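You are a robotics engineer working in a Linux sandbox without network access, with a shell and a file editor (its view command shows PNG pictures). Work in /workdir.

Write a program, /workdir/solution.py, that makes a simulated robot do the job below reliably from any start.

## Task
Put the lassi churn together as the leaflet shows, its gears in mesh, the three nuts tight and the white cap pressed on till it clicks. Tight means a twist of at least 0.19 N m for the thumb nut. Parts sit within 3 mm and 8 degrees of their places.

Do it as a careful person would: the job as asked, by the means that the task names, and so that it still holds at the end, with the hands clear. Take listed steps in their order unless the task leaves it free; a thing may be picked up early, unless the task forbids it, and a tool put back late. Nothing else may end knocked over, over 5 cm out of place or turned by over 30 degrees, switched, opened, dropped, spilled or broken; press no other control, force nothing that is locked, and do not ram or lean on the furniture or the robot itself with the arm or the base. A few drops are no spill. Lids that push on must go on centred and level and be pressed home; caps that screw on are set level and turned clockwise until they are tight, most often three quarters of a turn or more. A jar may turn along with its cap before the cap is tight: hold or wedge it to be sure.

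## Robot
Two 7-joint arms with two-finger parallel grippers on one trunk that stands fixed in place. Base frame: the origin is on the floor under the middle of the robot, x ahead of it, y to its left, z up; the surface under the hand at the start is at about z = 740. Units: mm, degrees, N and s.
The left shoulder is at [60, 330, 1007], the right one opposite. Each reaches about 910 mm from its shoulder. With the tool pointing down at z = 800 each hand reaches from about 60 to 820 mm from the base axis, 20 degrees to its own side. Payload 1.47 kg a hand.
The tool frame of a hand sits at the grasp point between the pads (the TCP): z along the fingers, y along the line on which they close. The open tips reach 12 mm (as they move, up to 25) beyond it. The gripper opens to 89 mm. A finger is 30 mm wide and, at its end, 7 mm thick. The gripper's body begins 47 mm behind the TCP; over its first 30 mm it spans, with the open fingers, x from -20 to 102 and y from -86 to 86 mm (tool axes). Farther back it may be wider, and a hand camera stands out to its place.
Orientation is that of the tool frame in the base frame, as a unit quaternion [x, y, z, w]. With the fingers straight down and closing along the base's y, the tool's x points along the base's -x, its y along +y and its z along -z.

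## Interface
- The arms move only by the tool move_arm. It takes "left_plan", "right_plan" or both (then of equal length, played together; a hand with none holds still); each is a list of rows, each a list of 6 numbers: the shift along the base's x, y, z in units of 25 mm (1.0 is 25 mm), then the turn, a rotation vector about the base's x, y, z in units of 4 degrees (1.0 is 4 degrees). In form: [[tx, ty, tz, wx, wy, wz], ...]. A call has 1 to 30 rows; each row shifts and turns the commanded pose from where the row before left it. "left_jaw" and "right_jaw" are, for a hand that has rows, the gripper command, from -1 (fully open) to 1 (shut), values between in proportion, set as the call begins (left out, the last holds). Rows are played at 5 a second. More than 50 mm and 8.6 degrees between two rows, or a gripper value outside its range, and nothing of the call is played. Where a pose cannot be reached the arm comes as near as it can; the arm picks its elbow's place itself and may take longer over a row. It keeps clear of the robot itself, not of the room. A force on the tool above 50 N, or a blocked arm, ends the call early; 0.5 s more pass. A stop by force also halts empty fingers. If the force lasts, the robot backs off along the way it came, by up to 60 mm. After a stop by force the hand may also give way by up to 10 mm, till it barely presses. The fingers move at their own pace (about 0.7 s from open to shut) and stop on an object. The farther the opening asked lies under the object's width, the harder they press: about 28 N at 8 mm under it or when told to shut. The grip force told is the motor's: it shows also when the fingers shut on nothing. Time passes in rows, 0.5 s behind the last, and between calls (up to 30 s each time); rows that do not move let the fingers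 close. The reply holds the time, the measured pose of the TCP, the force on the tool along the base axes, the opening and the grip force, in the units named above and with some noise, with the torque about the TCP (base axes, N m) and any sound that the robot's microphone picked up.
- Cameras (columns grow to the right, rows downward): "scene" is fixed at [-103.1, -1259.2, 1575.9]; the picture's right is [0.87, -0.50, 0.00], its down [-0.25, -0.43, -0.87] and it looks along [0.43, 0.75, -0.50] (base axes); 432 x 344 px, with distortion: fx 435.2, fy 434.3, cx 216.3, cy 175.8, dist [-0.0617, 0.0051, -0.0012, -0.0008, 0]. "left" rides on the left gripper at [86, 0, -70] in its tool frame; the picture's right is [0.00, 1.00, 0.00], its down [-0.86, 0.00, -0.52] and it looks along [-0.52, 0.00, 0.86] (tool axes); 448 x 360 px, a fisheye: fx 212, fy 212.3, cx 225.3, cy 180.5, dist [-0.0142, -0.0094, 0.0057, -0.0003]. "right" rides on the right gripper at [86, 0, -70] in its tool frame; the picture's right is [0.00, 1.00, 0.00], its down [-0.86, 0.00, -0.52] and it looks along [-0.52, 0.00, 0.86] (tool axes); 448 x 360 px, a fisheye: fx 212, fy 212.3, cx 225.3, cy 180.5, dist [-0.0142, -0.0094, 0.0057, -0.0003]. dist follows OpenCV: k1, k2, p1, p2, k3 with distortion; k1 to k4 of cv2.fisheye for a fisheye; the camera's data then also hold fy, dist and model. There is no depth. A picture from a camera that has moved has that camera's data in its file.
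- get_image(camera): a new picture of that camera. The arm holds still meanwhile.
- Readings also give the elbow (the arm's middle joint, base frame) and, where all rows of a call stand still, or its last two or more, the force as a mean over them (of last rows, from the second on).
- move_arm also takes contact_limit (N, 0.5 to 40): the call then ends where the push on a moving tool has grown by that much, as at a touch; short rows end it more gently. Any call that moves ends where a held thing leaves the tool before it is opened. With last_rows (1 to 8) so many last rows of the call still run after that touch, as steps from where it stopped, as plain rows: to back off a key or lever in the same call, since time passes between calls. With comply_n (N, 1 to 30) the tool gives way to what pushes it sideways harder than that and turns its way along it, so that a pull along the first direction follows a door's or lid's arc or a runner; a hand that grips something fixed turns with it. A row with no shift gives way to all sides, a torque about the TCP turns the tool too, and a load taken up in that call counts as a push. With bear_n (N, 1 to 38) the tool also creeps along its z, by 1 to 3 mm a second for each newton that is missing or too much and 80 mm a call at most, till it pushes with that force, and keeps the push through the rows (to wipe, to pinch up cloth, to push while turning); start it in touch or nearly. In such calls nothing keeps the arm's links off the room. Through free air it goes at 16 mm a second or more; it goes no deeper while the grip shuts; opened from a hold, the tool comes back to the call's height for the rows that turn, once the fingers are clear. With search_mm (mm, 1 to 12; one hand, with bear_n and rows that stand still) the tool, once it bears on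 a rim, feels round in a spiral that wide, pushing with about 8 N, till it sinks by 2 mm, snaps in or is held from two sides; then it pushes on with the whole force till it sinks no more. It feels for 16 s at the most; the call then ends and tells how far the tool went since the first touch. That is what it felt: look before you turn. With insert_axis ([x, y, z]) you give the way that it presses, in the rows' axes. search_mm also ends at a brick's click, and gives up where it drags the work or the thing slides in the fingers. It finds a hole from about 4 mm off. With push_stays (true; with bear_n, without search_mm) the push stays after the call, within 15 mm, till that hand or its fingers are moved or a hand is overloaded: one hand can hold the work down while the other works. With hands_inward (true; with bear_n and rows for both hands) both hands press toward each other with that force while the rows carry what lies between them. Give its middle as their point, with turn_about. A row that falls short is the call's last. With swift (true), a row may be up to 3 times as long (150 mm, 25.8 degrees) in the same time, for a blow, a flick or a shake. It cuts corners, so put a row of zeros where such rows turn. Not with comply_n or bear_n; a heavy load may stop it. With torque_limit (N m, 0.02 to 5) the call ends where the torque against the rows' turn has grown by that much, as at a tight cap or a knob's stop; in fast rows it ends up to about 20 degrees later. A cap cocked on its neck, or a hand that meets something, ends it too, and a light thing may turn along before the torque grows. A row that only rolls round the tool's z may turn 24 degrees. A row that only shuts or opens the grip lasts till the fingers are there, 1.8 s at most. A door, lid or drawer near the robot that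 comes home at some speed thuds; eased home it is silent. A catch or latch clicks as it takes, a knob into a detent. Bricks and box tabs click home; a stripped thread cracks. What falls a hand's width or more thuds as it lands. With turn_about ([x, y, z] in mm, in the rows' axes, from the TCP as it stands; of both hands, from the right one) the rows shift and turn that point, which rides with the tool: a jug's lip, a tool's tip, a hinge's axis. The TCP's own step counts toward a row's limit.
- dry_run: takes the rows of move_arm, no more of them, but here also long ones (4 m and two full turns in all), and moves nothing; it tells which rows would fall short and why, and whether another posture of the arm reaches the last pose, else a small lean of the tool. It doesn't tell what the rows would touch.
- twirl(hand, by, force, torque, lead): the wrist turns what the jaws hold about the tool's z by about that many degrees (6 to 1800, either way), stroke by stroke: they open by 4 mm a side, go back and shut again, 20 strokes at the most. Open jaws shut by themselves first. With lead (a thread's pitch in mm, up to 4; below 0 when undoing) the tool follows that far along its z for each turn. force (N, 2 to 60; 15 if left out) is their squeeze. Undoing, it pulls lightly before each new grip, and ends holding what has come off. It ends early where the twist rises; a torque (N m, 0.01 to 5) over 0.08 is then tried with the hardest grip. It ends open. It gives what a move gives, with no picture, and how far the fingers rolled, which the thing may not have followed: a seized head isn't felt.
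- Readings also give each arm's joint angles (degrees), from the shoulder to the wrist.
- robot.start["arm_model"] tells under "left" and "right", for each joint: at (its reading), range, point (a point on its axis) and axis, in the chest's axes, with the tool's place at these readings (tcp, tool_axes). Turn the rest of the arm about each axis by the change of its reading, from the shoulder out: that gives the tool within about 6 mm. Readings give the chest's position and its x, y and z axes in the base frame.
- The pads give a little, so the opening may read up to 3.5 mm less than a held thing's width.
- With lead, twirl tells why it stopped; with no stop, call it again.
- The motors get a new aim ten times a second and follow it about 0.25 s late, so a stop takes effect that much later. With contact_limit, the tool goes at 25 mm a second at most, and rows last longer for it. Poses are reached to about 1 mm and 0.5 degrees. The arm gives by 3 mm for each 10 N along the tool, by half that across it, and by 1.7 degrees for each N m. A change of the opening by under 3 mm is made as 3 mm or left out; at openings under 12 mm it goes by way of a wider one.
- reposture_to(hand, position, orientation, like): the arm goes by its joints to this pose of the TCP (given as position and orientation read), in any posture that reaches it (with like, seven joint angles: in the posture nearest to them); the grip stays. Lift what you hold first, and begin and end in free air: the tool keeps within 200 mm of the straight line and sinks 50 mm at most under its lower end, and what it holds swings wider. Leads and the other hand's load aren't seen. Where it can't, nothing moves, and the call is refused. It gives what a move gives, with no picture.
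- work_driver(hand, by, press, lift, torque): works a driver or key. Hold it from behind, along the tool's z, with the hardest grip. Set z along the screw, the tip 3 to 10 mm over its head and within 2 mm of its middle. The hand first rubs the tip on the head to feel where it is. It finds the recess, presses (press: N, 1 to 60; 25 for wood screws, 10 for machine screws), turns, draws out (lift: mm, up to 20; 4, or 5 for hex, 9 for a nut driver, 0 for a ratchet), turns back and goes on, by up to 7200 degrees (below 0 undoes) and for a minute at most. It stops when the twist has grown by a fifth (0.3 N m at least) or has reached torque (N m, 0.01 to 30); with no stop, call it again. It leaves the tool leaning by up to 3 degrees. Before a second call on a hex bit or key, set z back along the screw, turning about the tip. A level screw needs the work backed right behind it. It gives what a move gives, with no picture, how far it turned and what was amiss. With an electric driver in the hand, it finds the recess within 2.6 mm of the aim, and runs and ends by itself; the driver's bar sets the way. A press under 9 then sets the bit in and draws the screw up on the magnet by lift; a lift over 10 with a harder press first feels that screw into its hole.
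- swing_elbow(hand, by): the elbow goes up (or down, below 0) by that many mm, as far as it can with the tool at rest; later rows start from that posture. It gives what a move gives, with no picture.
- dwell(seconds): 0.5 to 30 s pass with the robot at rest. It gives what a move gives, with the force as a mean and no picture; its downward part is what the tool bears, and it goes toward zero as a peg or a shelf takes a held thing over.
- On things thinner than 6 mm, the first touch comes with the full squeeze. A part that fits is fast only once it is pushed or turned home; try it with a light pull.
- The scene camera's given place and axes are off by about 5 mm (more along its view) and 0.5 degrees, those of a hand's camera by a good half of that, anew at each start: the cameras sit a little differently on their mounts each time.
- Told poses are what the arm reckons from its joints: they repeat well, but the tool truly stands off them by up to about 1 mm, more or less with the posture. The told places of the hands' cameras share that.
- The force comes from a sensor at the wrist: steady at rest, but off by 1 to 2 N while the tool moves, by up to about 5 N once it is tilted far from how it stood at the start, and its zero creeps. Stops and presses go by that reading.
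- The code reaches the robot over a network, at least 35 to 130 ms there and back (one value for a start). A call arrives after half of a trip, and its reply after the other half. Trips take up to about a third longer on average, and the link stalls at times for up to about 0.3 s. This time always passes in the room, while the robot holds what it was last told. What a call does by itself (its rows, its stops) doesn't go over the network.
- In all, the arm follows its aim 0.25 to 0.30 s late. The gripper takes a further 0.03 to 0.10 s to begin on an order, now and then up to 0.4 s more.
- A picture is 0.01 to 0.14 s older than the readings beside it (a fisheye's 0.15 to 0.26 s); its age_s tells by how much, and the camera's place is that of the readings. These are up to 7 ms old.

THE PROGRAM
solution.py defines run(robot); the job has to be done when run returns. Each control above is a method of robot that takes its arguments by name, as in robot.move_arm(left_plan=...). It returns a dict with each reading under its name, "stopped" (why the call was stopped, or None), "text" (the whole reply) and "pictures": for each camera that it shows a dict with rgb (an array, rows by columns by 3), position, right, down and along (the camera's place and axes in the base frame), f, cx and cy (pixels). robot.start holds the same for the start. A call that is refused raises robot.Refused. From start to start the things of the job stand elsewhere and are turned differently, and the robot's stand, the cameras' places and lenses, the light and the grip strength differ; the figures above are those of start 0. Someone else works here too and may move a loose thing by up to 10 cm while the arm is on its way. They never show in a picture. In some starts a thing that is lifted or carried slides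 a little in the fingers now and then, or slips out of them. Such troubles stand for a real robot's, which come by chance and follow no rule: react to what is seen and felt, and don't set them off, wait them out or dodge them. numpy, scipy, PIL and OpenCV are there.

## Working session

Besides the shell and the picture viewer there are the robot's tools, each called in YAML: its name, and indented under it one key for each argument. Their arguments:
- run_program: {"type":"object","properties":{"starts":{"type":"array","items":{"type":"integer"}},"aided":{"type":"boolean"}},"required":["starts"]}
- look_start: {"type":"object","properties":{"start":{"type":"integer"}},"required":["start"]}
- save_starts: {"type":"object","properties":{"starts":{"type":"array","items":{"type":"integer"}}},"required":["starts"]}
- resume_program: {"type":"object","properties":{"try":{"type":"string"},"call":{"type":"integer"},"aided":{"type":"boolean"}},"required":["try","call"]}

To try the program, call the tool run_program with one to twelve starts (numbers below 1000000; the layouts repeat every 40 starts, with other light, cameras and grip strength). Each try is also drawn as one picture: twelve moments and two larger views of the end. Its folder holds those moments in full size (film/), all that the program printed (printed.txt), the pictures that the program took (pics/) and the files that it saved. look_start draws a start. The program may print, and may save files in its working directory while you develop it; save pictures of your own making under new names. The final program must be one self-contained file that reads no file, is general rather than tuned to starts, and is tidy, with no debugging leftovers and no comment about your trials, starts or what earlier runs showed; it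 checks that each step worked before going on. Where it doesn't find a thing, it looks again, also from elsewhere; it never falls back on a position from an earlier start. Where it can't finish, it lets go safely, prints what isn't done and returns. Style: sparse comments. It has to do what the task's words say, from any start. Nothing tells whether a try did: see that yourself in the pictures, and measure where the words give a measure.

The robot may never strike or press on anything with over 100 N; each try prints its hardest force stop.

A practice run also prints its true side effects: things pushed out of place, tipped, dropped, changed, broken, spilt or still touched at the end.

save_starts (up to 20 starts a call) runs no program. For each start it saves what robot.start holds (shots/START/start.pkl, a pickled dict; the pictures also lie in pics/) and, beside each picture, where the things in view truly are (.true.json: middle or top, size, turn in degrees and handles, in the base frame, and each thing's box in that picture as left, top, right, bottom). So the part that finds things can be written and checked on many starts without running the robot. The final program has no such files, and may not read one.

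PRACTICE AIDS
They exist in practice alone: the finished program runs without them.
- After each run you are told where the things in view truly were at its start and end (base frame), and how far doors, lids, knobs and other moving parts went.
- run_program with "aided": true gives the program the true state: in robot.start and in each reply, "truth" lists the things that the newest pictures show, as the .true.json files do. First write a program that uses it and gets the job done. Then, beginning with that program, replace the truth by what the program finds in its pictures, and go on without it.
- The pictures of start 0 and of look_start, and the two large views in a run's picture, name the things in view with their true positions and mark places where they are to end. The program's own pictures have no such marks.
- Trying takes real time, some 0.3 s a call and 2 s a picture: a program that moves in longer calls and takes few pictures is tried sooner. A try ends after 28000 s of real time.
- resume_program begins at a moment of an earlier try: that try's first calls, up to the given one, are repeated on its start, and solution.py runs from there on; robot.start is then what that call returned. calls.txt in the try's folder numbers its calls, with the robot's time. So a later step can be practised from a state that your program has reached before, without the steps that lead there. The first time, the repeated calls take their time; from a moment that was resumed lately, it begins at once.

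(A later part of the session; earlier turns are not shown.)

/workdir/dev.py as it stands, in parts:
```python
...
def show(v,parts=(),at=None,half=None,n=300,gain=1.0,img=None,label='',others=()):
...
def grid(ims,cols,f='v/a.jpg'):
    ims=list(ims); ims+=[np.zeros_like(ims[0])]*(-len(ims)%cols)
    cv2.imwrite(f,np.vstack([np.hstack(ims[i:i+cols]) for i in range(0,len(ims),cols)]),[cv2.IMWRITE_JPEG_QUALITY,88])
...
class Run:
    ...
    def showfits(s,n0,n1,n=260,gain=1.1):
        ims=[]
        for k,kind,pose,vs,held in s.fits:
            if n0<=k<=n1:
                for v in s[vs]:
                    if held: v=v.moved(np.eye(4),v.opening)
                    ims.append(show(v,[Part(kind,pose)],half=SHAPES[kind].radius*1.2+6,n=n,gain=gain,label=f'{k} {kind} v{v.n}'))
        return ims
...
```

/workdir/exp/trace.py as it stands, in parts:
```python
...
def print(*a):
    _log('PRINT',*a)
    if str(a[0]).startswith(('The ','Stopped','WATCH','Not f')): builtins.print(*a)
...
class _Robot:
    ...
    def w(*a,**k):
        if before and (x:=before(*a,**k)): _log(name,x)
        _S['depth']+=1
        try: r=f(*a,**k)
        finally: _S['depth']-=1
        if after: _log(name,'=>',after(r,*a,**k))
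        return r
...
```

```bash
cd /workdir && cat > t_tmp.py <<'E'
from dev import *
R=Run('35:184')
ims=R.showfits(955,975,n=240)
print(len(ims))
ims+= [show(R[n],at=[555,-335,757],half=30,n=240,label=n) for n in (952,955,960)]
grid(ims,5)
E
python t_tmp.py; cat src/e_find.py | head -220
```

```text
7
# ---------------------------------------------------------------- finding things

# Radius of the patch of colour that a part makes on a chart.
PATCH = {'star': 26, 'sleeve': 11, 'cap': 9, 'small gear': 16, 'middle gear': 19, 'large gear': 28, 'spacer': 8, 'nut': 12}
WHITE, PLATES = ('sleeve', 'cap'), ('deck', 'cover')
FAINT = 'shaft', 'star', *WHITE, *PLATES  # their colours do not stand out in the pot or on the deck
GREY = 'table steel white cream glass black'


def stencil(chart, layer, outline, yaws, count=1, border=8.0, contrast=1.0):
    """Where an outline covers most of a layer and its border least, as (score, level pose), the best first."""
    half = int((np.linalg.norm(outline, axis=1).max() + border) / chart.cell) + 4
    scores = []
    for yaw in yaws:
        inside = np.zeros((2 * half + 1,) * 2, np.uint8)
        cv2.fillPoly(inside, [np.int32(np.round(apply(turn(z=yaw), lifted(outline, 0))[:, 1::-1] / chart.cell)) + half], 1)
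        gap = ndimage.distance_transform_edt(1 - inside) * chart.cell
        around = (gap > 3) & (gap <= 3 + border)
        scores.append(cv2.filter2D(layer, -1, np.float32(inside / inside.sum() - contrast * around / around.sum())))
    best, found = np.max(scores, axis=0), []
    for _ in range(count):
        cell = np.unravel_index(np.argmax(best), best.shape)
        found.append((float(best[cell]), shift(*chart.places[cell]) @ turn(z=yaws[np.argmax([s[cell] for s in scores])])))
        best[np.linalg.norm(chart.places - chart.places[cell], axis=2) < 1.7 * np.linalg.norm(outline, axis=1).mean()] = -1
    return found


def spots(kind, chart, views, heights, bare):
    """Patches like this part's with bare ground around them, as (score, point), the best first."""
    found = []
    for z in heights:
        (layer,), _ = chart.lay(views, z, lambda view: [view.mask(PAINT[kind])])
        if kind == 'crank':
            patches = stencil(chart, layer, block(84, 16, 0, 0).outline, np.arange(0, 180, 12), 4)
        else:
            patches = stencil(chart, layer * (bare > 0.2), disc(PATCH[kind], 0, 0).outline, [0], 12, contrast=1.5)
        for score, pose in patches:
            point = apply(pose, z * UP)
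            found.append((score * min(1, chart.at(bare, point) / 0.55) * (1.6 if kind == 'star' else 1), point))
    found.sort(key=lambda spot: -spot[0])
    return [(score, point) for k, (score, point) in enumerate(found)
            if score > 0.12 and all(apart(point, other) > 1.5 * PATCH.get(kind, 25) for _, other in found[:k])]


def patch_rays(kind, view, point):
    """Sight lines near a point that show the part's colour, and how surely they do."""
    weights = view.mask(TINT[kind]) * view.clear
    pixels = np.argwhere(weights > 0.35)
    rays = view.rays(pixels[:, ::-1])
    near = np.linalg.norm(np.cross(rays, point - view.pose[:3, 3]), axis=1) < SHAPES[kind].radius + (15 if kind == 'crank' else 5)
    return rays[near], weights[tuple(pixels[near].T)]


def middle_of_patch(kind, views, point):
    """Where the sight lines through the middles of the part's patches meet."""
    for _ in range(3):
        normal, pull = 0.004 * np.eye(3), 0.004 * point
        for view in views:
            rays, weights = patch_rays(kind, view, point)
            if len(rays):
                eye, ray = view.pose[:3, 3], unit(weights @ rays)
                normal += np.eye(3) - np.outer(ray, ray)
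                pull += eye - ray * (ray @ eye)
        point = np.linalg.solve(normal, pull)
    return point


def guesses(kind, views, middle):
    """Poses whose silhouettes are centred on a point, those first that stay within the patches and fill them."""
    poses, shape = np.array(attitudes(kind)), SHAPES[kind]
    points = np.einsum('kij,nj->kni', poses[:, :3, :3], shape.bulk - shape.middle)
    normal, pull = 0.05 * np.eye(3), np.zeros((len(poses), 3))
    for view in views:
        across = np.linalg.svd((middle - view.pose[:3, 3])[None])[2][1:]
        cells = np.sort(np.round(points @ across.T / 4) @ [1, 1j], axis=1)
        first = np.diff(cells, axis=1, prepend=1e3) != 0
        centre = 4 * (cells * first).sum(axis=1) / first.sum(axis=1)
        normal += across.T @ across
        pull += np.c_[centre.real, centre.imag] @ across
    places = middle - pull @ np.linalg.inv(normal)
    poses[:, :3, 3], points = places - poses[:, :3, :3] @ shape.middle, points[:, :150] + places[:, None]
    scores = np.zeros(len(poses))
    for view in views:
        pixels, rays = np.float32(view.project(points)), patch_rays(kind, view, middle)[0]
        scale = view.focal[0] / np.linalg.norm(middle - view.pose[:3, 3])
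        scores += sample(cv2.GaussianBlur(view.mask(TINT[kind]), (0, 0), 1.5 * scale), pixels).mean(axis=1)
        marks = np.float32(view.project(view.pose[:3, 3] + np.random.default_rng(0).permutation(rays)[:50]))
        for mark in marks:
            scores += np.exp(-np.square(pixels - mark).sum(axis=2).min(axis=1) / (4 * scale) ** 2) / len(marks)
    return poses[np.argsort(-scores)]


def overlap(kind, pose, view):
    """How well the part's silhouette and its patch of colour coincide, from 0 to 1."""
    shape, eye, back = SHAPES[kind], view.pose[:3, 3], inverse(pose)
    middle = apply(pose, shape.middle)
    size = 1.2 * shape.radius * view.focal[0] / np.linalg.norm(middle - eye)
    pixels = view.project(middle) + size * np.dstack(np.mgrid[-1:1:36j, -1:1:36j])
    covered = shape.hit(apply(back, eye), apply(back, eye + view.rays(pixels).reshape(-1, 3)), True).reshape(36, 36)
    clear, mask = (np.clip(sample(image, pixels), 0, 1) for image in (view.clear, view.mask(TINT[kind])))
    return (clear * covered * mask).sum() / ((clear * np.maximum(covered, mask)).sum() + 1)


def bore_shade(shape, pose, view):
    """Above zero if the bore is dark where the view looks into it, below zero if it is not."""
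    bore, total = shape.bores[0], 0.0
    for z, sense in (bore.z0, -1), (bore.z1, 1):
        facing_eye = sense * unit(apply(inverse(pose), view.pose[:3, 3]) - z * UP)[2]
        if not shape.contains((z + sense) * UP):
            rings = polar(np.arange(0, 360, 30), np.array([[0.4 * bore.circle[1]], [0.75 * shape.girth]])) + z * UP
            within, around = np.median(sample(view.tones, view.project(apply(pose, rings)))[..., 0], axis=1)
            total += np.clip(4 * facing_eye - 0.6, 0, 1) * np.clip((around - within) / 0.12 - 1, -1, 1)
    return total


def attitudes(kind):
    """Ways in which a part may be lying."""
    if kind == 'crank':
        return [turn(z=yaw) @ turn(y=pitch) @ turn(x=roll) for yaw in range(0, 360, 6) for pitch in (-22, -8, 0, 9, 22)
                for roll in (0, 20, -20, 55, -55, 90, -90, 115, -115, 180)]
    if kind == 'shaft':
        return [turn(z=way) @ turn(y=tilt) for tilt in (0, 9, 18, 26, 34, 42, 50, 75, LYING_SHAFT, 135)
                for way in np.arange(0, 360 if tilt else 90, 270 / np.clip(tilt, 12, 45))]
    period = 360 / TEETH[kind] if kind in TEETH else PERIOD.get(kind, 1)
    step = period / 4 if kind in TEETH else {'deck': 45, 'cover': 6}.get(kind, 12)
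    tilts = {'star': (0, 14, 28), 'deck': (0, 14, 28), 'cover': (0, 13), 'sleeve': (0, 20, 38, 58, 90),
             'spacer': (0, 20, 38, 58, 90)}.get(kind, (0, 18, 36, 58, 90, 118, 150, 180))
    return [turn(*polar(way, tilt)) @ turn(z=yaw) for tilt in tilts
            for way in np.arange(0, 360, 360 if tilt % 180 == 0 else 45 if tilt < 25 else 24) for yaw in np.arange(0, period, step)]


def reversed_pose(kind, pose):
    return pose @ shift(z=2 * SHAPES[kind].middle[2]) @ turn(x=180)


def best_of(trials):
    return max(trials, key=lambda trial: trial[1])


def refit(part, views, slack, others=(), spread=2.0):
    """The pose, near the one expected, at which a part agrees best with the views, and how well it does."""
    starts = [shift(*step) @ part.pose for step in np.r_[np.zeros((1, 3)), polar(np.arange(0, 360, 90), spread)]]
    colour = None if part.kind in (*WHITE, 'deck') else part.colour
    return best_of(fit(part.shape, start, views, slack, colour, others, (2, 1, 0.5), part.pose) for start in starts)


def evidence(shape, pose, views, colour, others=()):
    """How well a silhouette agrees with the views, and how many inner edges the shape explains."""
    outlines = [o for o in (Outline(shape, pose, view, colour, others) for view in views) if len(o.points) > 10]
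    if not outlines:
        return 0.0
    agreement, inner = np.concatenate([o.agreement(pose) for o in outlines]), np.concatenate([o.sides == 0 for o in outlines])
    return float((agreement - 0.17 * inner).sum() / ((~inner).sum() + 5))


def squared(kind, pose, views, turns, others=()):
    """The pose turned by that one of the turns at which the faint edges of the part's square show best."""
    slips = np.array(list(itertools.product(np.arange(-1.5, 1.6, 0.5), repeat=2)))[:, None]

    def contrast(trial, view):
        outline = Outline(SHAPES[kind], trial, view, None, others)
        on_square = abs(abs(outline.points[:, :2]).max(axis=1) - 4.2) < 0.3
        points, directions = outline.points[on_square], outline.directions[on_square]
        if len(points) < 10:
            return 0.0
        pixels = view.project(apply(trial, points))
        across = unit(view.project(apply(trial, points + 0.1 * directions)) - pixels)[:, ::-1] * [-0.8, 0.8]
        slopes = sample(view.tones, pixels + across + slips) - sample(view.tones, pixels - across + slips)
        edge = np.unique(np.cross(points, directions).round(1) + 0.0, axis=0, return_inverse=True)[1].ravel()
        return sum(np.linalg.norm(slopes[:, edge == k].sum(axis=1), axis=1) for k in set(edge)).max() / np.sqrt(len(points))

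    return max((pose @ turn(z=angle) for angle in turns), key=lambda trial: sum(contrast(trial, view) for view in views))


def recognise(kind, views, point, ground):
    """The pose of a part that lies near a point, and how well it agrees with the views; ground gives heights."""
    shape, colour = SHAPES[kind], None if kind in WHITE else TINT[kind]
    middle = middle_of_patch(kind, views, point)
    poses = guesses(kind, views, middle)

    def settled(pose, slack, reaches):
        pose, _ = fit(shape, pose, views, slack, colour, reaches=reaches)
        filled = np.mean([overlap(kind, pose, view) for view in views])
        score = evidence(shape, pose, views, colour)
        if colour:
            score += 0.5 * filled
        else:
            shade = np.mean([bore_shade(shape, pose, view) for view in views])
            score = score * np.sqrt(shape.girth / 11) + min(filled, 0.42) + 0.2 * min(shade, 0.4) - 0.22
        cloud = apply(pose, shape.cloud)
        afloat = max((cloud[:, 2] - ground(cloud, 3)).min(), (ground(cloud, -3) - cloud[:, 2]).max())
        return pose, score - 0.015 * np.clip(afloat - 2, 0, 12)

    def polished(starts, slack):
        reaches = (5, 2.5, 1.2) if shape.radius > 40 else (2.5, 1.2)
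        trials = sorted((settled(pose, slack, reaches) for pose in starts), key=lambda trial: -trial[1])
        return best_of(settled(pose, slack, (1.2, 0.6)) for pose, _ in trials[:3])

    flat = [shift(z=z - apply(pose, shape.cloud)[:, 2].min()) @ pose for sense in (1, -1)
            for pose in poses[sense * poses[:, 2, 2] > 0.999][:4] for z in {float(ground(middle, grow)) for grow in (-4, 4)}]
    leaning = polished(poses[:30], (4, 4, 4, 15, 15, 15))
    for _ in range(2):
        about = leaning[0] @ shift(*shape.solids[0].middle)
        starts = [about @ flip @ turn(*lean) @ inverse(about) @ leaning[0]
                  for flip in (turn(), turn(x=180)) for lean in np.r_[np.zeros((1, 3)), polar(np.arange(0, 360, 60), 14)]]
        leaning = best_of([leaning, polished(starts, (4, 4, 4, 15, 15, 15))])
    pose, score = polished(flat + [level(leaning[0])], (4, 4, 1, 0.1, 0.1, 8))
    sink = min((ground(middle, grow) - apply(pose, shape.cloud)[:, 2].min() for grow in (-4, 4)), key=abs)
    pose, score = best_of([(shift(z=sink * (abs(sink) < 3.5)) @ pose, score + 0.03 + 0.6 / shape.radius), leaning])
    if kind in ('small gear', 'large gear'):
        pose = squared(kind, pose, views, np.arange(0, 180, 360 / TEETH[kind]))
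    return reversed_pose(kind, pose) if kind in REVERSIBLE and pose[2, 2] < 0 else pose, score


def edge_scores(shape, pose, places, views, others):
    """For a shape in this attitude on each of some neighbouring places, how much of its outline lies along edges."""
    total, count, typical = np.zeros(len(places)), 5, shift(*places.mean(axis=0)) @ pose
    for view in views:
        outline = Outline(shape, typical, view, None, others)
        points, directions = outline.points[::3], outline.directions[::3]
```

View /workdir/v/a.jpg

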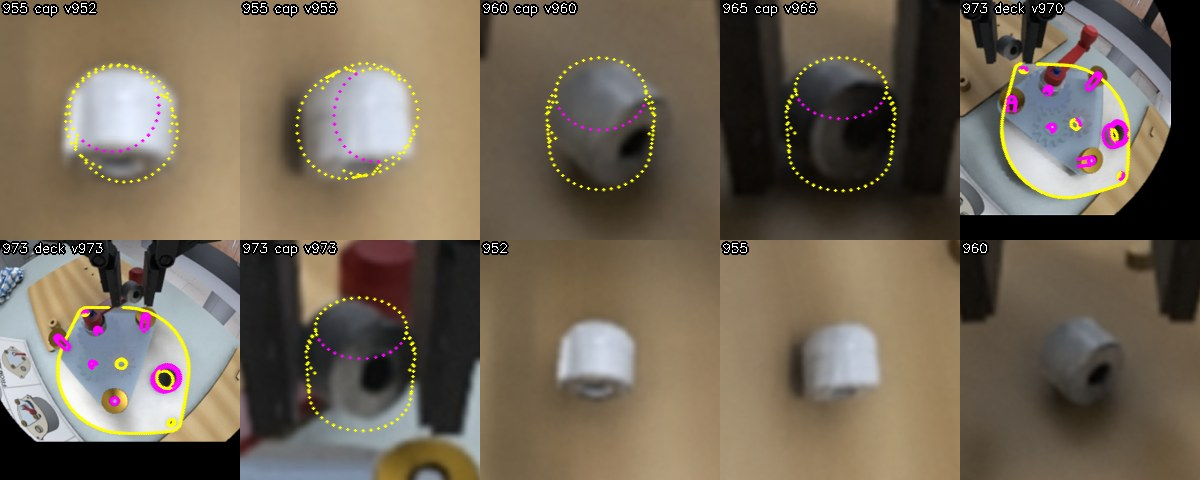

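```bash
cd /workdir && cat > t_tmp.py <<'E'
import glob,re,collections,numpy as np
D=collections.defaultdict(list)
for f in sorted(glob.glob('runs/03[15]_start*/trace.txt')+glob.glob('runs/029_start*/trace.txt')):
    cur=None
    for l in open(f):
        m=re.search(r'take (left|right) ([a-z ]+?) \[.*skew (-?\d+).* w([\d.]+) o',l)
        if m: cur=(m[2],float(m[4]),abs(int(m[3])))
        m=re.search(r'take => w([\d.]+)',l)
        if m and cur: D[cur[:2]].append(round(float(m[1])-cur[1],1)); cur=None
for k,v in sorted(D.items()):
    v=sorted(v); print(k,len(v),v[:3],np.median(v),v[-5:])
E
python t_tmp.py; grep -h "prove_tight" runs/035*/trace.txt | awk '{$1="";$2="";print}' | sort | uniq -c | head; cat src/a_geom.py src/c_parts.py
```

```text
('cap', 17.8) 44 [-0.3, -0.3, -0.3] 0.05 [0.3, 0.3, 0.3, 0.4, 2.9]
('cover', 27.5) 30 [-1.3, -1.3, -1.1] -0.7 [-0.1, 0.0, 0.1, 0.5, 0.6]
('crank', 19.0) 11 [1.3, 1.4, 1.4] 1.7 [1.8, 1.8, 1.8, 1.9, 2.3]
('crank', 21.0) 30 [-0.4, -0.4, -0.3] -0.2 [-0.1, -0.1, -0.1, 0.2, 0.2]
('deck', 30.6) 31 [0.1, 0.1, 0.1] 0.2 [0.2, 0.2, 0.3, 0.3, 0.4]
('large gear', 16.0) 29 [-0.5, -0.4, -0.2] 0.0 [0.1, 0.1, 0.1, 0.1, 0.1]
('middle gear', 40.4) 31 [-0.5, -0.5, -0.5] -0.4 [-0.4, -0.3, -0.3, -0.3, -0.3]
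('nut', 24.5) 110 [-0.5, -0.5, -0.5] 0.3 [0.4, 0.5, 0.5, 0.7, 1.0]
('pot', 4.0) 19 [0.3, 0.3, 0.3] 0.4 [0.5, 0.5, 0.5, 0.5, 0.5]
('shaft', 8.0) 34 [-0.1, -0.1, -0.1] 0.0 [0.1, 0.1, 0.1, 0.1, 0.1]
('sleeve', 22.0) 32 [-1.7, -1.7, -1.6] -0.5 [0.0, 0.0, 0.0, 0.1, 0.1]
('small gear', 19.0) 7 [-0.3, -0.2, -0.2] -0.2 [-0.2, -0.2, -0.2, -0.1, -0.1]
('small gear', 34.6) 25 [-1.2, -1.2, -1.1] -1.0 [-1.0, -1.0, -0.9, -0.9, -0.9]
('spacer', 16.0) 100 [-1.3, -1.3, -1.3] -0.4 [0.1, 0.1, 0.1, 0.1, 0.1]
('star', 6.4) 3 [0.3, 0.8, 0.8] 0.8 [0.3, 0.8, 0.8]
('star', 26.5) 1 [-2.4] -2.4 [-2.4]
('star', 39.0) 55 [0.0, 0.0, 0.1] 0.2 [0.3, 0.3, 0.3, 0.3, 0.3]
('star', 58.0) 24 [-0.1, -0.1, 0.0] 0.0 [0.1, 0.1, 0.1, 0.1, 0.5]
      1   prove_tight => True 0.220 [ 646.7 -104.9 876.5] h-123 t0
      1   prove_tight => True 0.220 [491.2 39.2 878. ] h-131 t1
      1   prove_tight => True 0.220 [503.1 39.8 877.5] h-106 t0
      1   prove_tight => True 0.220 [512.6 104.5 876.9] h-108 t0
      1   prove_tight => True 0.220 [518.4 36.9 877. ] h-97 t1
      1   prove_tight => True 0.220 [519.2 -10.5 877.4] h-114 t0
      1   prove_tight => True 0.220 [521.2 96.5 882.3] h177 t0
      1   prove_tight => True 0.220 [525. 27.2 876.7] h-121 t0
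      1   prove_tight => True 0.220 [545. -5.4 879.2] h-102 t0
      1   prove_tight => True 0.220 [548.3 -59.6 878.2] h-134 t0
"""Assembles the lassi churn: shaft, whisk, deck, gears, spacers, cover, nuts, crank and cap.

Poses are 4 x 4 matrices in the base frame; lengths are in mm and angles in degrees.
"""
import contextlib
import copy
import functools
import itertools

import cv2
import numpy as np
from scipy import ndimage
from scipy.spatial import ConvexHull
from scipy.spatial.transform import Rotation

UP = np.array([0.0, 0.0, 1.0])


# ---------------------------------------------------------------- geometry

def unit(v):
    return v / (np.linalg.norm(v, axis=-1, keepdims=True) + 1e-12)


def wrap(angle, period=360.0):
    return (angle + period / 2) % period - period / 2


def polar(angle, radius=1.0):
    a = np.radians(angle)
    return np.stack([radius * np.cos(a), radius * np.sin(a), 0 * a * radius], axis=-1)


def bearing(v):
    return np.degrees(np.arctan2(v[1], v[0]))


def shift(x=0.0, y=0.0, z=0.0):
    pose = np.eye(4)
    pose[:3, 3] = x, y, z
    return pose


def turn(x=0.0, y=0.0, z=0.0):
    pose = np.eye(4)
    pose[:3, :3] = cv2.Rodrigues(np.radians([x, y, z]))[0]
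    return pose


def inverse(pose):
    back = np.eye(4)
    back[:3, :3] = pose[:3, :3].T
    back[:3, 3] = -pose[:3, 3] @ pose[:3, :3]
    return back


def apply(pose, points):
    return np.asarray(points, float) @ pose[:3, :3].T + pose[:3, 3]


def apply_each(poses, points):
    return points @ poses[..., :3, :3].swapaxes(-1, -2) + poses[..., None, :3, 3]


def nudged(pose, step):
    """The pose shifted by step[:3] and turned about its own origin by step[3:]."""
    new = turn(*step[3:]) @ pose
    new[:3, 3] = pose[:3, 3] + step[:3]
    return new


def between(start, end):
    """The step that nudges start into end."""
    spin = Rotation.from_matrix(end[:3, :3] @ start[:3, :3].T).as_rotvec(degrees=True)
    return np.r_[end[:3, 3] - start[:3, 3], spin]


def yaw_of(pose):
    return np.degrees(np.arctan2(pose[1, 0] - pose[0, 1], pose[0, 0] + pose[1, 1]))


def tilt_of(pose):
    return np.degrees(np.arccos(np.clip(pose[2, 2], -1, 1)))


def level(pose):
    return shift(*pose[:3, 3]) @ turn(z=yaw_of(pose))


def apart(a, b):
    """Level distance between two points."""
    return float(np.hypot(a[0] - b[0], a[1] - b[1]))


def box_span(origin, rays, low, high):
    """Ray parameters at which rays enter and leave a box."""
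    rays = np.where(abs(rays) < 1e-9, 1e-9, rays)
    a, b = (low - origin) / rays, (high - origin) / rays
    return np.minimum(a, b).max(axis=-1), np.maximum(a, b).min(axis=-1)


def box_distance(points, low, high):
    over = np.maximum(low - points, points - high)
    return np.linalg.norm(np.maximum(over, 0), axis=-1) + np.minimum(over.max(axis=-1), 0)


# ---------------------------------------------------------------- the churn

def toothed(count, height):
    pitch_radius = 1.5 * count
    flank = [(pitch_radius - 3.85, 2.0), (pitch_radius - 0.4, 2.0), (pitch_radius + 2.6, 0.72)]
    tooth = np.array([(r, -w, 0) for r, w in flank] + [(r, w, 0) for r, w in flank[::-1]])
    return Prism(np.vstack([apply(turn(z=360 * k / count), tooth) for k in range(count)]), 0, height)


EARS = np.array([[95, 0, 0], [-95, 0, 0.0]])
STUDS = np.array([[-34, 30, 0], [60, 48, 0], [20, -52, 0.0]])
LARGE_PIN, MIDDLE_PIN, SPOUT = np.array([[51.3, 0, 0], [16.5, 28.8, 0], [-48, -28, 0.0]])
FLOOR, RIM = 5.0, 86.0
HOLDER, KNOB = np.array([[115, 100, 1.0], [68, 0, 0]])
TEETH = {'small gear': 10, 'middle gear': 12, 'large gear': 18}
SHAPES = {
    'pot': Shape([disc(82, 0, RIM)] + [block(24, 24, 82, 86, 0.98 * at) for at in EARS]
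                 + [disc(4, 86, 97, at, bevel=1) for at in EARS] + [disc(7.5, FLOOR, 25)], [disc(78.3, FLOOR, RIM)], pitch=2.0),
    'shaft': Shape([disc(3.5, 0, 20), disc(9, 20, 24), block(8, 8, 24, 98)]),
    'star': Shape([disc(12, 0, 14), block(58, 6.4, 1, 13), block(6.4, 58, 1, 13)], [block(8.8, 8.8, 0, 14)]),
    'sleeve': Shape([disc(11, 0, 16, bevel=0.4)], [disc(6, 0, 16, bevel=0.3)]),
    'deck': Shape([plate([((0, 0), 85)] + [(at, 11) for at in EARS], -5, 0), disc(15.2, 0, 14, SPOUT)]
                  + [disc(3.9, 0, 32, at, bevel=0.6, plain=False) for at in STUDS]
                  + [disc(3.9, 0, 13, at, bevel=0.8, plain=False) for at in (LARGE_PIN, MIDDLE_PIN)],
                  [disc(6, -5, 0), disc(11.9, -5, 14, SPOUT)] + [disc(4.3, -5, 0, at) for at in EARS], pitch=2.0),
    'small gear': Shape([toothed(10, 9), disc(9.5, 9, 14, bevel=0.2)], [block(8.6, 8.6, 0, 14)]),
    'middle gear': Shape([toothed(12, 9), disc(9.5, 9, 14, bevel=0.2)], [disc(4.3, 0, 14)]),
    'large gear': Shape([toothed(18, 9), disc(8, 9, 30), block(8, 8, 30, 42), disc(2.9, 42, 51, bevel=0.4)]),
    'spacer': Shape([disc(8, 0, 16, bevel=0.3)], [disc(4.4, 0, 16, bevel=0.2)]),
    'cover': Shape([plate([(at - LARGE_PIN, 14) for at in STUDS] + [((0, 0), 20)], 0, 4, plain=False), disc(14, 4, 16)],
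                   [disc(4.4, 0, 4, at - LARGE_PIN, plain=False) for at in STUDS] + [disc(8.5, 0, 16)], pitch=1.6),
    'nut': Shape([disc(12.1, 4, 14, bevel=0.2), disc(7.5, 0, 4)], [disc(3.7, 0, 14, bevel=0.4)]),
    'crank': Shape([disc(10.1, 0, 12), block(68, 13.5, 8, 12, KNOB / 2), disc(8.3, 8, 12, KNOB), disc(6.8, 12, 25, KNOB, flare=(0, 2.9)),
                    disc(9.7, 25, 35, KNOB), disc(6.5, 35, 38.8, KNOB, flare=(3.2, 0))], [block(8.8, 8.8, 0, 12)], rounded=[25, 35]),
    'cap': Shape([disc(9, 0, 10), disc(7.3, 10, 15.5, flare=(1.7, 0))], [disc(3.2, 0, 10)], rounded=[10]),
    'gear board': Shape([block(320, 290, -10, 0), disc(12, 0, 21, HOLDER), disc(5.5, 0, 8, (-45, -45))]
                        + [disc(3.5, 0, 7, at) for at in ((-45, 0), (-45, 50), (-45, 100), (-110, -100))], pitch=5),
    'deck board': Shape([block(330, 290, -10, 0), block(24, 12, 0, 8, (-95, -115))]
                        + [block(120, 10, 0, 8, (-90, y)) for y in (35, 105)], pitch=5),
}
PAINT = {'star': 'brown', 'sleeve': 'white cream steel', 'cap': 'white cream steel', 'small gear': 'orange', 'middle gear': 'green',
         'large gear': 'blue', 'spacer': 'black', 'nut': 'brass', 'crank': 'red', 'deck': 'cream white',
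         'gear board': 'wood', 'deck board': 'wood'}
# Glare and blurred rims shift some colours into a neighbouring one; from close by that counts too.
TINT = {**PAINT, 'small gear': 'orange brown', 'star': 'brown orange'}
# The least turn about its axis that leaves a part looking the same; round parts have none.
PERIOD = {'pot': 180, 'shaft': 90, 'star': 90, 'deck': 360, 'small gear': 180, 'middle gear': 30, 'large gear': 180,
          'cover': 360, 'crank': 360}
COUNT = {'star': 2, 'spacer': 3, 'nut': 3}
REVERSIBLE = 'star', 'sleeve', 'spacer'
LYING_SHAFT = 94  # its tilt when it lies on its collar and its upper end


class Part:
    def __init__(self, kind, pose, sure=True):
        self.become(kind, pose, sure)

    def become(self, kind, pose, sure=True):
        self.kind, self.pose = kind, pose
        self.shape, self.colour = SHAPES[kind], TINT.get(kind)
        self.sure = sure  # the pose is measured, not guessed from a patch of colour

    @property
    def middle(self):
        return apply(self.pose, self.shape.middle)
```

```bash
cd /workdir && cat src/g_arm.py
```

```text
# ---------------------------------------------------------------- the arms

WRIST = np.array([0, 0, -247.0])


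class Mishap(Exception):
    """A step did not work out; it may be tried again."""


class Slip(Mishap):
    """The part has left the fingers."""


class HeldUp(Mishap):
    """The arm has not got to a pose."""


def pointing(heading, pitch=0.0):
    """Tool orientation with the fingers down and the camera looking along the heading; pitch lowers the camera."""
    return turn(z=heading) @ turn(y=180 - pitch)


def heading_of(tool):
    return yaw_of(tool @ turn(y=180))


class Arm:
    def __init__(self, robot, side):
        self.robot, self.side = robot, side
        self.camera = Camera()
        model = robot.start['arm_model'][side]
        chest = shift(*robot.start['chest position'])
        chest[:3, :3] = Rotation.from_matrix(np.transpose(robot.start['chest axes'])).as_matrix()
        self.pivots, self.axes = apply(chest, model['point']), unit(np.array(model['axis']) @ chest[:3, :3].T)
        self.model_joints, self.limits = np.array(model['at']), np.array(model['range'])
        self.model_tool = chest @ shift(*model['tcp'])
        self.model_tool[:3, :3] = chest[:3, :3] @ Rotation.from_matrix(np.transpose(model['tool_axes'])).as_matrix()
        self.shoulder = self.pivots[1]
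        self.clicked = False
        self.read(robot.start)
        self.aim = self.pose
        self.held = None  # a part whose pose is given in the tool's frame
        self.grip = self.origin = None  # how and where it was taken
        self.clarity = 0.0  # how well it showed in the fingers then
        self.barred = []  # tool poses that it has failed to get to, or to take a part at
        self.failed_at = np.eye(4)
        self.sight = View(robot.start['pictures'][side], self.camera, self.pose, self.opening)
        outside = np.sign(self.shoulder[1])
        self.rest = shift(330, 520 * outside, 1020) @ pointing(-90 * outside)

    def read(self, reply):
        side = self.side
        self.pose = shift(*reply[side + '_position'])
        self.pose[:3, :3] = Rotation.from_quat(reply[side + '_orientation']).as_matrix()
        self.opening, self.joints = reply[side + '_gripper_width'], np.array(reply[side + '_joint angles'])
        self.clicked |= any(sound in reply['text'] for sound in ('snap', 'click'))
        self.stopped = reply['stopped']
        return self.stopped

    def forward(self, joints):
        """Tool pose, and each joint's pivot and axis, at these joint angles."""
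        chain, pivots, axes = np.eye(4), [], []
        for pivot, axis, angle in zip(self.pivots, self.axes, joints - self.model_joints):
            pivots.append(apply(chain, pivot))
            axes.append(chain[:3, :3] @ axis)
            link = turn(*axis * angle)
            link[:3, 3] = pivot - link[:3, :3] @ pivot
            chain = chain @ link
        return chain @ self.model_tool, np.array(pivots), np.array(axes)

    def may_reach(self, tools):
        """Whether the wrist would be within the arm's length, and clear of the other arm's base."""
        wrists = apply_each(tools, WRIST[None])[..., 0, :]
        clear = np.linalg.norm(wrists[..., :2] - self.shoulder[:2] * [1, -1], axis=-1) > 250
        return clear & (np.linalg.norm(wrists - self.shoulder, axis=-1) < 735)

    def posture(self, tool, roll_room=12.0):
        """Elbow-up joint angles for a tool pose; None if they are near a limit, a stretched arm or a flipped wrist."""
        if not self.may_reach(tool):
            return None
        outward = bearing(apply(tool, WRIST) - self.shoulder)
        sense = np.sign(self.axes[0, 2])
        joints = np.array([sense * outward, 25, 0, 100, 0, 55, sense * (180 - (heading_of(tool) - outward) % 360)])
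        for _ in range(16):
            reached, pivots, axes = self.forward(joints)
            error = between(reached, tool) / [5, 5, 5, 1, 1, 1]
            if np.linalg.norm(error) < 0.1:
                joints[6] = wrap(joints[6])
                easy = 20 < joints[3] < 171 and 14 < joints[5] < 160 and abs(joints[4]) < 120
                return joints if easy and abs(joints[6]) < self.limits[6, 1] - roll_room else None
            slopes = np.r_[np.radians(np.cross(axes, reached[:3, 3] - pivots).T) / 5, axes.T]
            slopes[:, 2] = 0
            step = slopes.T @ np.linalg.solve(slopes @ slopes.T + 1e-4 * np.eye(6), error)
            joints = joints + step * min(1, 25 / abs(step).max())
        return None

    def reaches(self, *tools):
        if any(np.linalg.norm(between(tool, other)) < 32 for tool in tools for other in self.barred):
            return False
        return all(self.posture(tool) is not None for tool in tools)

    def bar(self, tool):
        self.barred = self.barred[-3:] + [tool]

    def play(self, steps, opening=None, **options):
        """Runs rows given in mm and degrees; tells why they were stopped, if they were."""
        order = {self.side + '_plan': (np.array(steps, float) / [25, 25, 25, 4, 4, 4]).tolist()}
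        if opening is not None:
            order[self.side + '_jaw'] = float(np.clip(1 - opening / 44.5, -1, 1))
        start = self.aim
        self.read(self.robot.move_arm(**order, **options))
        for step in steps:
            self.aim = nudged(self.aim, np.array(step, float))
        if 'bear_n' in options or self.stopped and 'contact_limit' not in options:
            self.aim = self.pose
        elif self.stopped:
            way = between(start, self.aim)
            self.aim = nudged(start, way * (between(start, self.pose) @ way) / (way @ way + 1e-9))
        return self.stopped

    def move(self, *goals, pace=30.0, spin=8.0, rest=0, **options):
        """Goes straight from pose to pose, `pace` mm and `spin` degrees a row at most."""
        steps = []
        for way in map(between, (self.aim, *goals), goals):
            count = int(np.ceil(max(np.linalg.norm(way[:3]) / pace, np.linalg.norm(way[3:]) / spin) - 1e-3))
            steps += [way / max(count, 1)] * count
        steps += [np.zeros(6)] * max(rest, not steps)
        for first in range(0, len(steps), 30):
            if self.play(steps[first:first + 30], **options):
                break
        return self.stopped

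    def rise(self, height, **options):
        return self.move(shift(z=height) @ self.aim, **options)

    def roll(self, angle, spin=23.5, **options):
        """Turns the hand about its own axis; with the fingers down, a positive angle is clockwise."""
        count = int(abs(angle) // spin) + 1
        return self.play([np.r_[0, 0, 0, self.aim[:3, 2] * angle / count]] * count, **options)

    def roll_room(self):
        """The least and the greatest angle by which the hand can roll."""
        sense = np.sign(self.axes[6] @ self.model_tool[:3, 2])
        return np.sort(sense * (self.limits[6] - self.joints[6])) + [18, -18]

    def swing(self, goal):
        """Goes to a pose by the joints, ending elbow up."""
        joints = self.posture(goal, roll_room=3)
        if joints is None:
            raise Mishap(f'the {self.side} arm cannot reach {goal[:3, 3].round()}')
        try:
            self.read(self.robot.reposture_to(hand=self.side, position=goal[:3, 3].tolist(), like=joints.tolist(),
                                              orientation=Rotation.from_matrix(goal[:3, :3]).as_quat().tolist()))
        except self.robot.Refused:
            return self.move(goal)
        self.aim = self.pose if self.stopped else goal
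        return self.stopped

    def back_off(self):
        """Rises a little, and takes aim anew from where the tool really is."""
        self.aim = self.pose
        self.rise(25, pace=10)
        self.swing(shift(z=5) @ self.pose)

    def set_fingers(self, opening):
        self.play(np.zeros((4, 6)), opening)

    def look(self):
        self.play(np.zeros((1, 6)))
        picture = self.robot.get_image(camera=self.side)['pictures'][self.side]
        return View(picture, self.camera, self.pose, self.opening, self.held)
```

```bash
cd /workdir && cat src/f_bench.py
```

```text
# ---------------------------------------------------------------- the bench

class Bench:
    """What is known of the table and the things on it."""

    def __init__(self, views):
        self.chart = chart = Chart((250, -720), (1100, 760), 2.0)
        self.fine_chart = Chart((250, -720), (1000, 760), 1.0)
        self.loose, self.built = [], []
        self.dismissed = []  # places where a patch of colour turned out not to be the part
        (bare,), seen = chart.lay(views, TABLE + 1, lambda view: [view.mask('table wood blend')])
        seen = seen > 0.003
        rows = (bare * seen).sum(axis=1) / (seen.sum(axis=1) + 1)
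        self.front = chart.places[np.argmax(ndimage.minimum_filter1d(rows, 7) > 0.5), 0, 0] - 6
        strange = np.float32((1 - bare) * seen * (chart.places[..., 0] > self.front + 30))
        (_, self.leaflet), = stencil(chart, strange, block(140, 430, 0, 0, (70, 0)).outline, np.arange(-20, 21, 2.0), border=10)
        self.clutter = np.zeros(bare.shape, bool)
        self.take_stock(views)
        strange = ndimage.binary_closing((strange > 0.55) | ~seen, np.ones((5, 5))) & ~self.covered(chart.places, 45)
        strange &= (self.leaflet_distance(chart.places) > 30) & (self.ground(np.dstack([chart.places, bare]), 5) == TABLE)
        lumps = ndimage.binary_dilation(ndimage.binary_opening(strange, np.ones((31, 31))), iterations=40, mask=strange)
        self.clutter = ndimage.binary_dilation(lumps, iterations=7)
        self.loose = [part for part in self.loose if self.on_table(part.middle)]
        self.track(chart, views)

    def take_stock(self, views):
        """Finds everything anew in views of the whole table."""
        self.boards = find_boards(self.chart, views)
        self.loose = [part for part in self.loose if part.kind not in ('shaft', *PLATES, *WHITE)]
        if self.fitted('deck'):
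            deck = self.fitted('deck')[0]
            pose, score = find_plate('deck', Chart(deck.middle - 220, deck.middle + 220, 2.0), views, self.on_table, deck.pose[2, 3])
            if score > 0.3:
                self.shift_churn(level(pose) @ inverse(level(deck.pose)))
        else:
            pose, score = find_pot(self.chart, views, self.on_table)
            if score < 0.25:
                raise Mishap('the pot is not to be seen')
            if self.built:
                pose = pose @ turn(z=180 * round((yaw_of(self.pot.pose) - yaw_of(pose)) / 180))
                self.shift_churn(pose @ inverse(self.pot.pose))
            else:
                self.built.append(Part('pot', pose))
        for kind, z in ('deck', BOARD + 12), ('cover', BOARD + 6):
            if self.wanted(kind):
                pose, score = find_plate(kind, self.chart, views, lambda p: self.on_table(p) & ~self.covered(p, 4), z)
                if score > 0.28:
                    self.loose.append(Part(kind, pose))
        if self.wanted('shaft'):
            self.suspect('shaft', apply(self.boards[0].pose, HOLDER))
        self.track(self.chart, views)

    def track(self, chart, views):
        """Forgets the small parts that the views no longer show, and notes those that are new."""
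        tidy = self.tidied(views)
        (bare,), seen = chart.lay(tidy, BOARD, lambda view: [view.mask('table wood blend')])
        bare[seen < 0.003] = 0.5
        open_ground = self.on_table(chart.places) & ~self.covered(chart.places, 3) & (seen > 0.01)
        for kinds in [[kind] for kind in PAINT if kind in PATCH and kind not in WHITE] + [['crank'], WHITE]:
            if not any(map(self.wanted, kinds)):
                continue
            size = int((2 * PATCH.get(kinds[0], 25) + 36) / chart.cell)
            found = spots(kinds[0], chart, tidy, (TABLE + 8, BOARD + 8), ndimage.uniform_filter(bare, size))
            found = [spot for spot in found if chart.at(open_ground, spot[1])] + self.strays(kinds[0], views)
            found.sort(key=lambda spot: -spot[0])
            self.loose = [part for part in self.loose if part.kind not in kinds or not chart.holds(part.middle, 25)
                          or chart.at(seen, part.middle + polar(np.arange(0, 360, 60), 15)).min() < 0.1
                          or any(apart(part.middle, point) < 0.5 * part.shape.radius + 6 for _, point in found)]
            for score, point in found:
                lacking = sum(map(self.wanted, kinds)) > sum(part.kind in kinds for part in self.loose)
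                known = [part.middle for part in self.loose if part.shape.radius < 60] + self.dismissed
                if (score > 0.42 or lacking and score > 0.17) and all(apart(point, other) > 15 for other in known):
                    self.suspect(kinds[0], point - 8 * UP)

    def tidied(self, views):
        """The views with nothing in them but the open table: no churn, leaflet or floor."""
        tall = np.maximum(self.heights(self.chart, self.boards + self.loose), (TABLE + RIM) * self.in_pot(self.chart.places))
        tall = cv2.dilate(tall, np.ones((3, 3))) + ~self.on_table(self.chart.places, 7)
        return [view.without(self.chart, tall) for view in views]

    def strays(self, kind, views):
        """Patches of a part that has fallen into the pot, or onto the deck or the cover."""
        found = []
        for base in (self.fitted('deck') or [self.pot]) + [part for part in self.loose if part.kind in PLATES]:
            chart = Chart(base.middle - 110, base.middle + 110, 2.0)
            heights = base.pose[2, 3] + np.array([8, 26] if base in self.built else [8])
            if kind not in WHITE and (base.kind != 'pot' or kind == 'star'):
                found += [(score, point) for score, point in spots(kind, chart, views, heights, np.ones(chart.places.shape[:2]))
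                          if apart(point, base.middle) < 95 and all(apart(point, part.middle) > 15 for part in self.fitted(kind))]
        return [(0.4 * min(score, 1), point) for score, point in found]

    def suspect(self, kind, place):
        self.loose.append(Part(kind, shift(*place - SHAPES[kind].middle * [1, 1, 0]), False))

    def remove(self, part):
        """Forgets a part that has been picked up, and what has been fitted after it."""
        if part in self.built:
            del self.built[self.built.index(part):]
        else:
            self.loose.remove(part)

    def add_to_churn(self, part):
        self.built.append(part)
        self.loose = [other for other in self.loose if self.wanted(other.kind) or other.kind in WHITE]

    def dismiss(self, part):
        self.loose = [other for other in self.loose if other is not part]
        self.dismissed.append(part.middle)

    def measure(self, part, views):
        """Measures a loose part and its neighbours in close views; one that is not there is forgotten."""
        middle = part.middle
        for board in self.boards:
            if box_distance(apply(inverse(board.pose), middle), board.shape.low, board.shape.high) < 60:
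                board.pose, _ = fit(board.shape, board.pose, views, (2, 2, 0.01, 0.01, 0.01, 0.7), 'wood', reaches=(4, 2, 1))
        fallen = part.kind in FAINT and apart(middle, self.pot.middle) < (80 if part.sure else 1)
        if fallen or part.kind in ('shaft', *PLATES):
            pose, there = (self.seek_fallen if fallen else self.measure_shaft if part.kind == 'shaft' else self.measure_plate)(part, views)
            if part.kind == 'shaft' and tilt_of(pose) < 60:
                pose = squared('shaft', pose, views, np.arange(-44, 45, 2.0), self.screens(part))
            if there:
                part.become(part.kind, pose)
            else:
                self.dismiss(part)
        else:
            self.identify(part, views)
        if part not in self.loose:
            self.track(Chart(middle - 150, middle + 150, 2.0), views)
        for other in list(self.loose):
            if not other.sure and other.kind != 'shaft' and apart(other.middle, middle) < 45 + other.shape.girth:
                self.identify(other, views, keep=True)
        ranked = self.built + sorted(self.loose, key=lambda other: (other is not part, not other.sure))
        self.loose = [other for other in self.loose if not any(
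            first.kind == other.kind and np.linalg.norm(first.middle - other.middle) < 9 for first in ranked[:ranked.index(other)])]

    def identify(self, part, views, keep=False):
        kinds = [kind for kind in WHITE if self.wanted(kind)] if part.kind in WHITE else [part.kind]
        if part.kind in (*WHITE, 'spacer') and apart(part.middle, self.pot.middle) > 86:
            views = self.tidied(views)
        pose, score, kind = best_of((*recognise(kind, views, part.middle, self.ground), kind) for kind in kinds)
        if score > 0.6:
            part.become(kind, pose)
        elif not keep:
            self.dismiss(part)

    def seek_fallen(self, part, views):
        reach, pitch = (15, 3.0) if part.sure else (180, 6.0) if part.kind == 'deck' else (82, 3.0)
        places = Chart(part.middle - reach, part.middle + reach, pitch).places
        places = places[np.linalg.norm(places - part.middle[:2], axis=2) < reach]
        heights = cv2.erode(paint(self.fine_chart, self.boards + self.built), np.ones((3, 3)))
        pose, score = find_fallen(part, views, places, functools.partial(self.fine_chart.at, heights), self.built)
        return pose, score > (0.25 if part.sure else 0.39)

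    def scan(self, views, point, reach):
        places = Chart(point - reach, point + reach, 3.0).places
        free = self.on_table(places) & (self.in_pot(places, -4) | ~self.covered(places, 1)) & (self.leaflet_distance(places) > 14)
        places = [place for place in places[free] if apart(place, point) < reach and all(apart(place, other) > 12 for other in self.dismissed)]
        places = np.reshape(places, (-1, 2))
        return find_shaft(views, lifted(places, self.ground(lifted(places, 0))), self.built)

    def seek_shaft(self, views):
        pose, score = self.scan(views, (self.boards[0].middle + self.pot.middle) / 2, 380)
        if score > 0.42:
            self.loose.append(Part('shaft', pose))

    def measure_shaft(self, part, views):
        pose, score = self.boards[0].pose @ shift(*HOLDER), 0.0
        if apart(part.middle, pose[:3, 3]) < 30:
            pose, score = best_of(refit(Part('shaft', pose @ turn(z=yaw)), views, (3, 3, 0.3, 1, 1, 8), self.boards[:1], 3)
                                  for yaw in range(0, 90, 30))
        if score < 0.45:
            astray, agreement = self.scan(views, part.middle, 50 if part.sure else 150)
            again = part.sure and apart(part.middle, apply(astray, part.shape.middle)) < 6
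            pose, score = best_of([(pose, score), (self.grounded(astray), agreement - 0.2 + 0.07 * again)])
        return pose, score > 0.28

    def measure_plate(self, part, views):
        pose, score = refit(part, views, (4, 4, 3, 5, 5, 4), spread=4)
        if score < 0.36:
            chart = Chart(part.middle - 200, part.middle + 200, 2.0)
            pose, score = best_of([(pose, score)] + [find_plate(part.kind, chart, views, self.on_table, z)
                                                     for z in (BOARD + 6, part.pose[2, 3], part.pose[2, 3] + 25)])
        return pose, score > 0.36

    def measure_churn(self, views, shaken=False):
        """Measures what is built so far; tells whether it is still there."""
        base = (self.fitted('deck') or self.built)[0]
        first = self.built.index(base)
        slack, others = (2, 2, 0.7, 0.1, 0.1, 2), self.built[first + 1:] * bool(first)
        pose, score = refit(base, views, slack, others, 3)
        if base is self.pot:
            if shaken or apart(pose[:3, 3], base.pose[:3, 3]) > 4:
                pose, score = fit(base.shape, turned_by_ears(pose, views, range(-20, 21)), views, slack, reaches=(1, 0.5))
        elif shaken or score < 0.4:
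            pose, score = best_of(fit(base.shape, pose @ turn(z=yaw), views, slack, None, others, (2.5, 1, 0.5)) for yaw in range(-12, 13, 4))
        if score < 0.25:
            return False
        self.shift_churn(shift(z=base.pose[2, 3] - pose[2, 3]) @ level(pose) @ inverse(level(base.pose)))
        last = self.built[-1]
        if last.kind in ('shaft', 'star', 'sleeve'):
            self.built[1].pose, _ = refit(self.built[1], views, (0.5, 0.5, 0.05, 2, 2, 1), [self.pot, *self.built[2:]])
        elif last.kind in TEETH:
            last.pose, _ = refit(last, views, (1, 1, 0.05, 0.05, 0.05, 4), self.built[first + 1:-1])
        elif not self.wanted('nut') and self.wanted('crank'):
            gear = self.fitted('large gear')[0]
            gear.pose = shift(*apply(base.pose, LARGE_PIN)) @ turn(z=yaw_of(gear.pose))
            gear.pose = squared(gear.kind, gear.pose, views, np.arange(-44, 45, 2.0), self.fitted('cover'))
        return True

    def screens(self, part):
        """The things that may hide some of a loose part."""
        return self.boards[:part.kind == 'shaft'] + self.built[:5] * (part in self.loose)

    def candidates(self, kind, near):
        """The loose parts that may be of this kind, the nearest first."""
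        found = [part for part in self.loose if part.kind == kind or not part.sure and {kind, part.kind} <= {*WHITE}]
        return sorted(found, key=lambda part: apart(part.middle, near))

    @property
    def pot(self):
        return self.built[0]

    def fitted(self, kind):
        return [part for part in self.built if part.kind == kind]

    def wanted(self, kind):
        return COUNT.get(kind, 1) - len(self.fitted(kind))

    def shift_churn(self, change):
        for part in self.built:
            part.pose = change @ part.pose

    def in_the_way(self, step):
        """The loose parts that the pot would run into if it were slid by this much."""
        track = self.pot.pose[:2, 3] + np.linspace(0, 1, 6)[:, None, None] * step[:2]
        gaps = [np.linalg.norm(apply(part.pose, part.shape.hull)[:, :2] - track, axis=2).min(axis=1) for part in self.loose]
        return [part for part, gap in zip(self.loose, gaps) if gap.min() < min(94 + part.shape.girth * (not part.sure), gap[0] - 1)]

    def leaflet_distance(self, points):
        """Level distance from the ground that the leaning leaflet covers."""
        local = (points[..., :2] - self.leaflet[:2, 3]) @ self.leaflet[:2, :2]
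        return box_distance(local, np.array([0, -220]), np.array([400, 220]))

    def on_table(self, points, from_edge=-4):
        within = abs(points[..., 1] - np.mean([board.pose[1, 3] for board in self.boards])) < 570
        return within & (points[..., 0] > self.front + from_edge) & (self.leaflet_distance(points) > 4) & ~self.chart.at(self.clutter, points)

    def in_pot(self, points, grow=0):
        return (np.linalg.norm(points[..., :2] - self.pot.middle[:2], axis=-1) < 78 + grow) & (self.wanted('deck') > 0)

    def covered(self, points, margin):
        """Which points lie under or by the pot, the deck or the cover."""
        heights = paint(self.chart, [part for part in self.built + self.loose if part.shape.radius > 60])
        return self.chart.at(ndimage.distance_transform_edt(heights <= TABLE) * self.chart.cell, points) < margin

    def ground(self, points, grow=0):
        """Height of the flat support under points, with the supports' edges moved out by `grow`."""
        height = TABLE + FLOOR * self.in_pot(points, grow)
        for board in self.boards:
            inside = abs(apply(inverse(board.pose), points)[..., :2]) < board.shape.high[:2] - 1 + grow
            height = np.where(inside.all(axis=-1), BOARD, height)
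        for deck in self.fitted('deck'):
            height = np.where(np.linalg.norm((points - deck.pose[:3, 3])[..., :2], axis=-1) < 86 + grow, deck.pose[2, 3], height)
        return height

    def grounded(self, pose):
        """The pose of a lying shaft, with its collar and its upper end set on the ground where they are near it."""
        collar, end = apply(pose, [22 * UP, 98 * UP])
        rises = self.ground(np.array([collar, end])) + [9 - collar[2], 4 - end[2]]
        rises *= abs(rises) < 4.5
        lean = np.degrees((rises[1] - rises[0]) / 76) * np.cross(pose[:3, 2], UP)
        return shift(*collar + rises[0] * UP) @ turn(*lean) @ shift(*-collar) @ pose

    def heights(self, chart, without):
        heights = paint(chart, [part for part in self.boards + self.built + self.loose if part not in without])
        local = (chart.places - self.leaflet[:2, 3]) @ self.leaflet[:2, :2]
        leaflet = np.clip((local[..., 0] + 3) / 0.43, 0, 280) * (abs(local[..., 1]) < 222)
        return np.float32(np.maximum(heights, TABLE + np.maximum(leaflet, 45 * self.chart.at(self.clutter, chart.places))))

    def free_spots(self, part, shoulders, shun=None):
        """Roomy flat places for setting a part down within reach of these shoulders, the best first."""
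        places, heights = self.chart.places, self.heights(self.chart, [part])
        steps = ndimage.maximum_filter(heights, 3) > ndimage.minimum_filter(heights, 3) + 1
        steps |= (places[..., 0] < self.front + 30) | (abs(places[..., 1] - self.pot.pose[1, 3]) > 440)
        if shun is not None:
            steps |= shun(places)
        flat, roomy, open_air = (ndimage.distance_transform_edt(~blocked) * self.chart.cell
                                 for blocked in (steps, heights > BOARD + 9, heights > BOARD + 40))
        size = 25 if part.kind == 'shaft' else part.shape.girth
        merit = np.minimum(flat - size, 22) + 0.6 * np.minimum(roomy - size, 55) + 0.3 * np.minimum(open_air, 120)
        merit[flat < size + 5] = -1e4
        for shoulder in shoulders:
            reach = np.linalg.norm(places - shoulder[:2], axis=2)
            merit -= 0.05 * abs(reach - 500) + 1e4 * ((reach > 690) | (reach < 330))
        found = []
        for _ in range(8):
            cell = np.unravel_index(np.argmax(merit), merit.shape)
            if merit[cell] > -1e3:
                found.append(np.r_[places[cell], heights[cell]])
            merit[np.linalg.norm(places - places[cell], axis=2) < 45] = -1e4
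        return found


def paint(chart, parts):
    """The heights of these parts over the table."""
    patches = []
    for part in parts:
        for prism in part.shape.solids if part.sure else [disc(part.shape.girth + 4, 0, part.shape.high[2] + 8, part.shape.middle)]:
            corners = apply(part.pose, np.vstack([lifted(prism.outline, z) for z in (prism.z0, prism.z1)]))
            hull = cv2.convexHull(np.int32((corners[:, :2] - chart.low)[:, ::-1] / chart.cell * 8))
            hollow = part.kind == 'pot' and prism is part.shape.solids[0]
            patches += [(corners[:, 2].max(), hull, hollow)] + [(TABLE + FLOOR, hull, False)] * hollow
    heights = np.full(chart.places.shape[:2], TABLE, np.float32)
    for top, hull, hollow in sorted(patches, key=lambda patch: patch[0]):
        if hollow:
            cv2.polylines(heights, [hull], True, top, int(4 / chart.cell), shift=3)
        else:
            cv2.fillConvexPoly(heights, hull, top, shift=3)
    return heights
```

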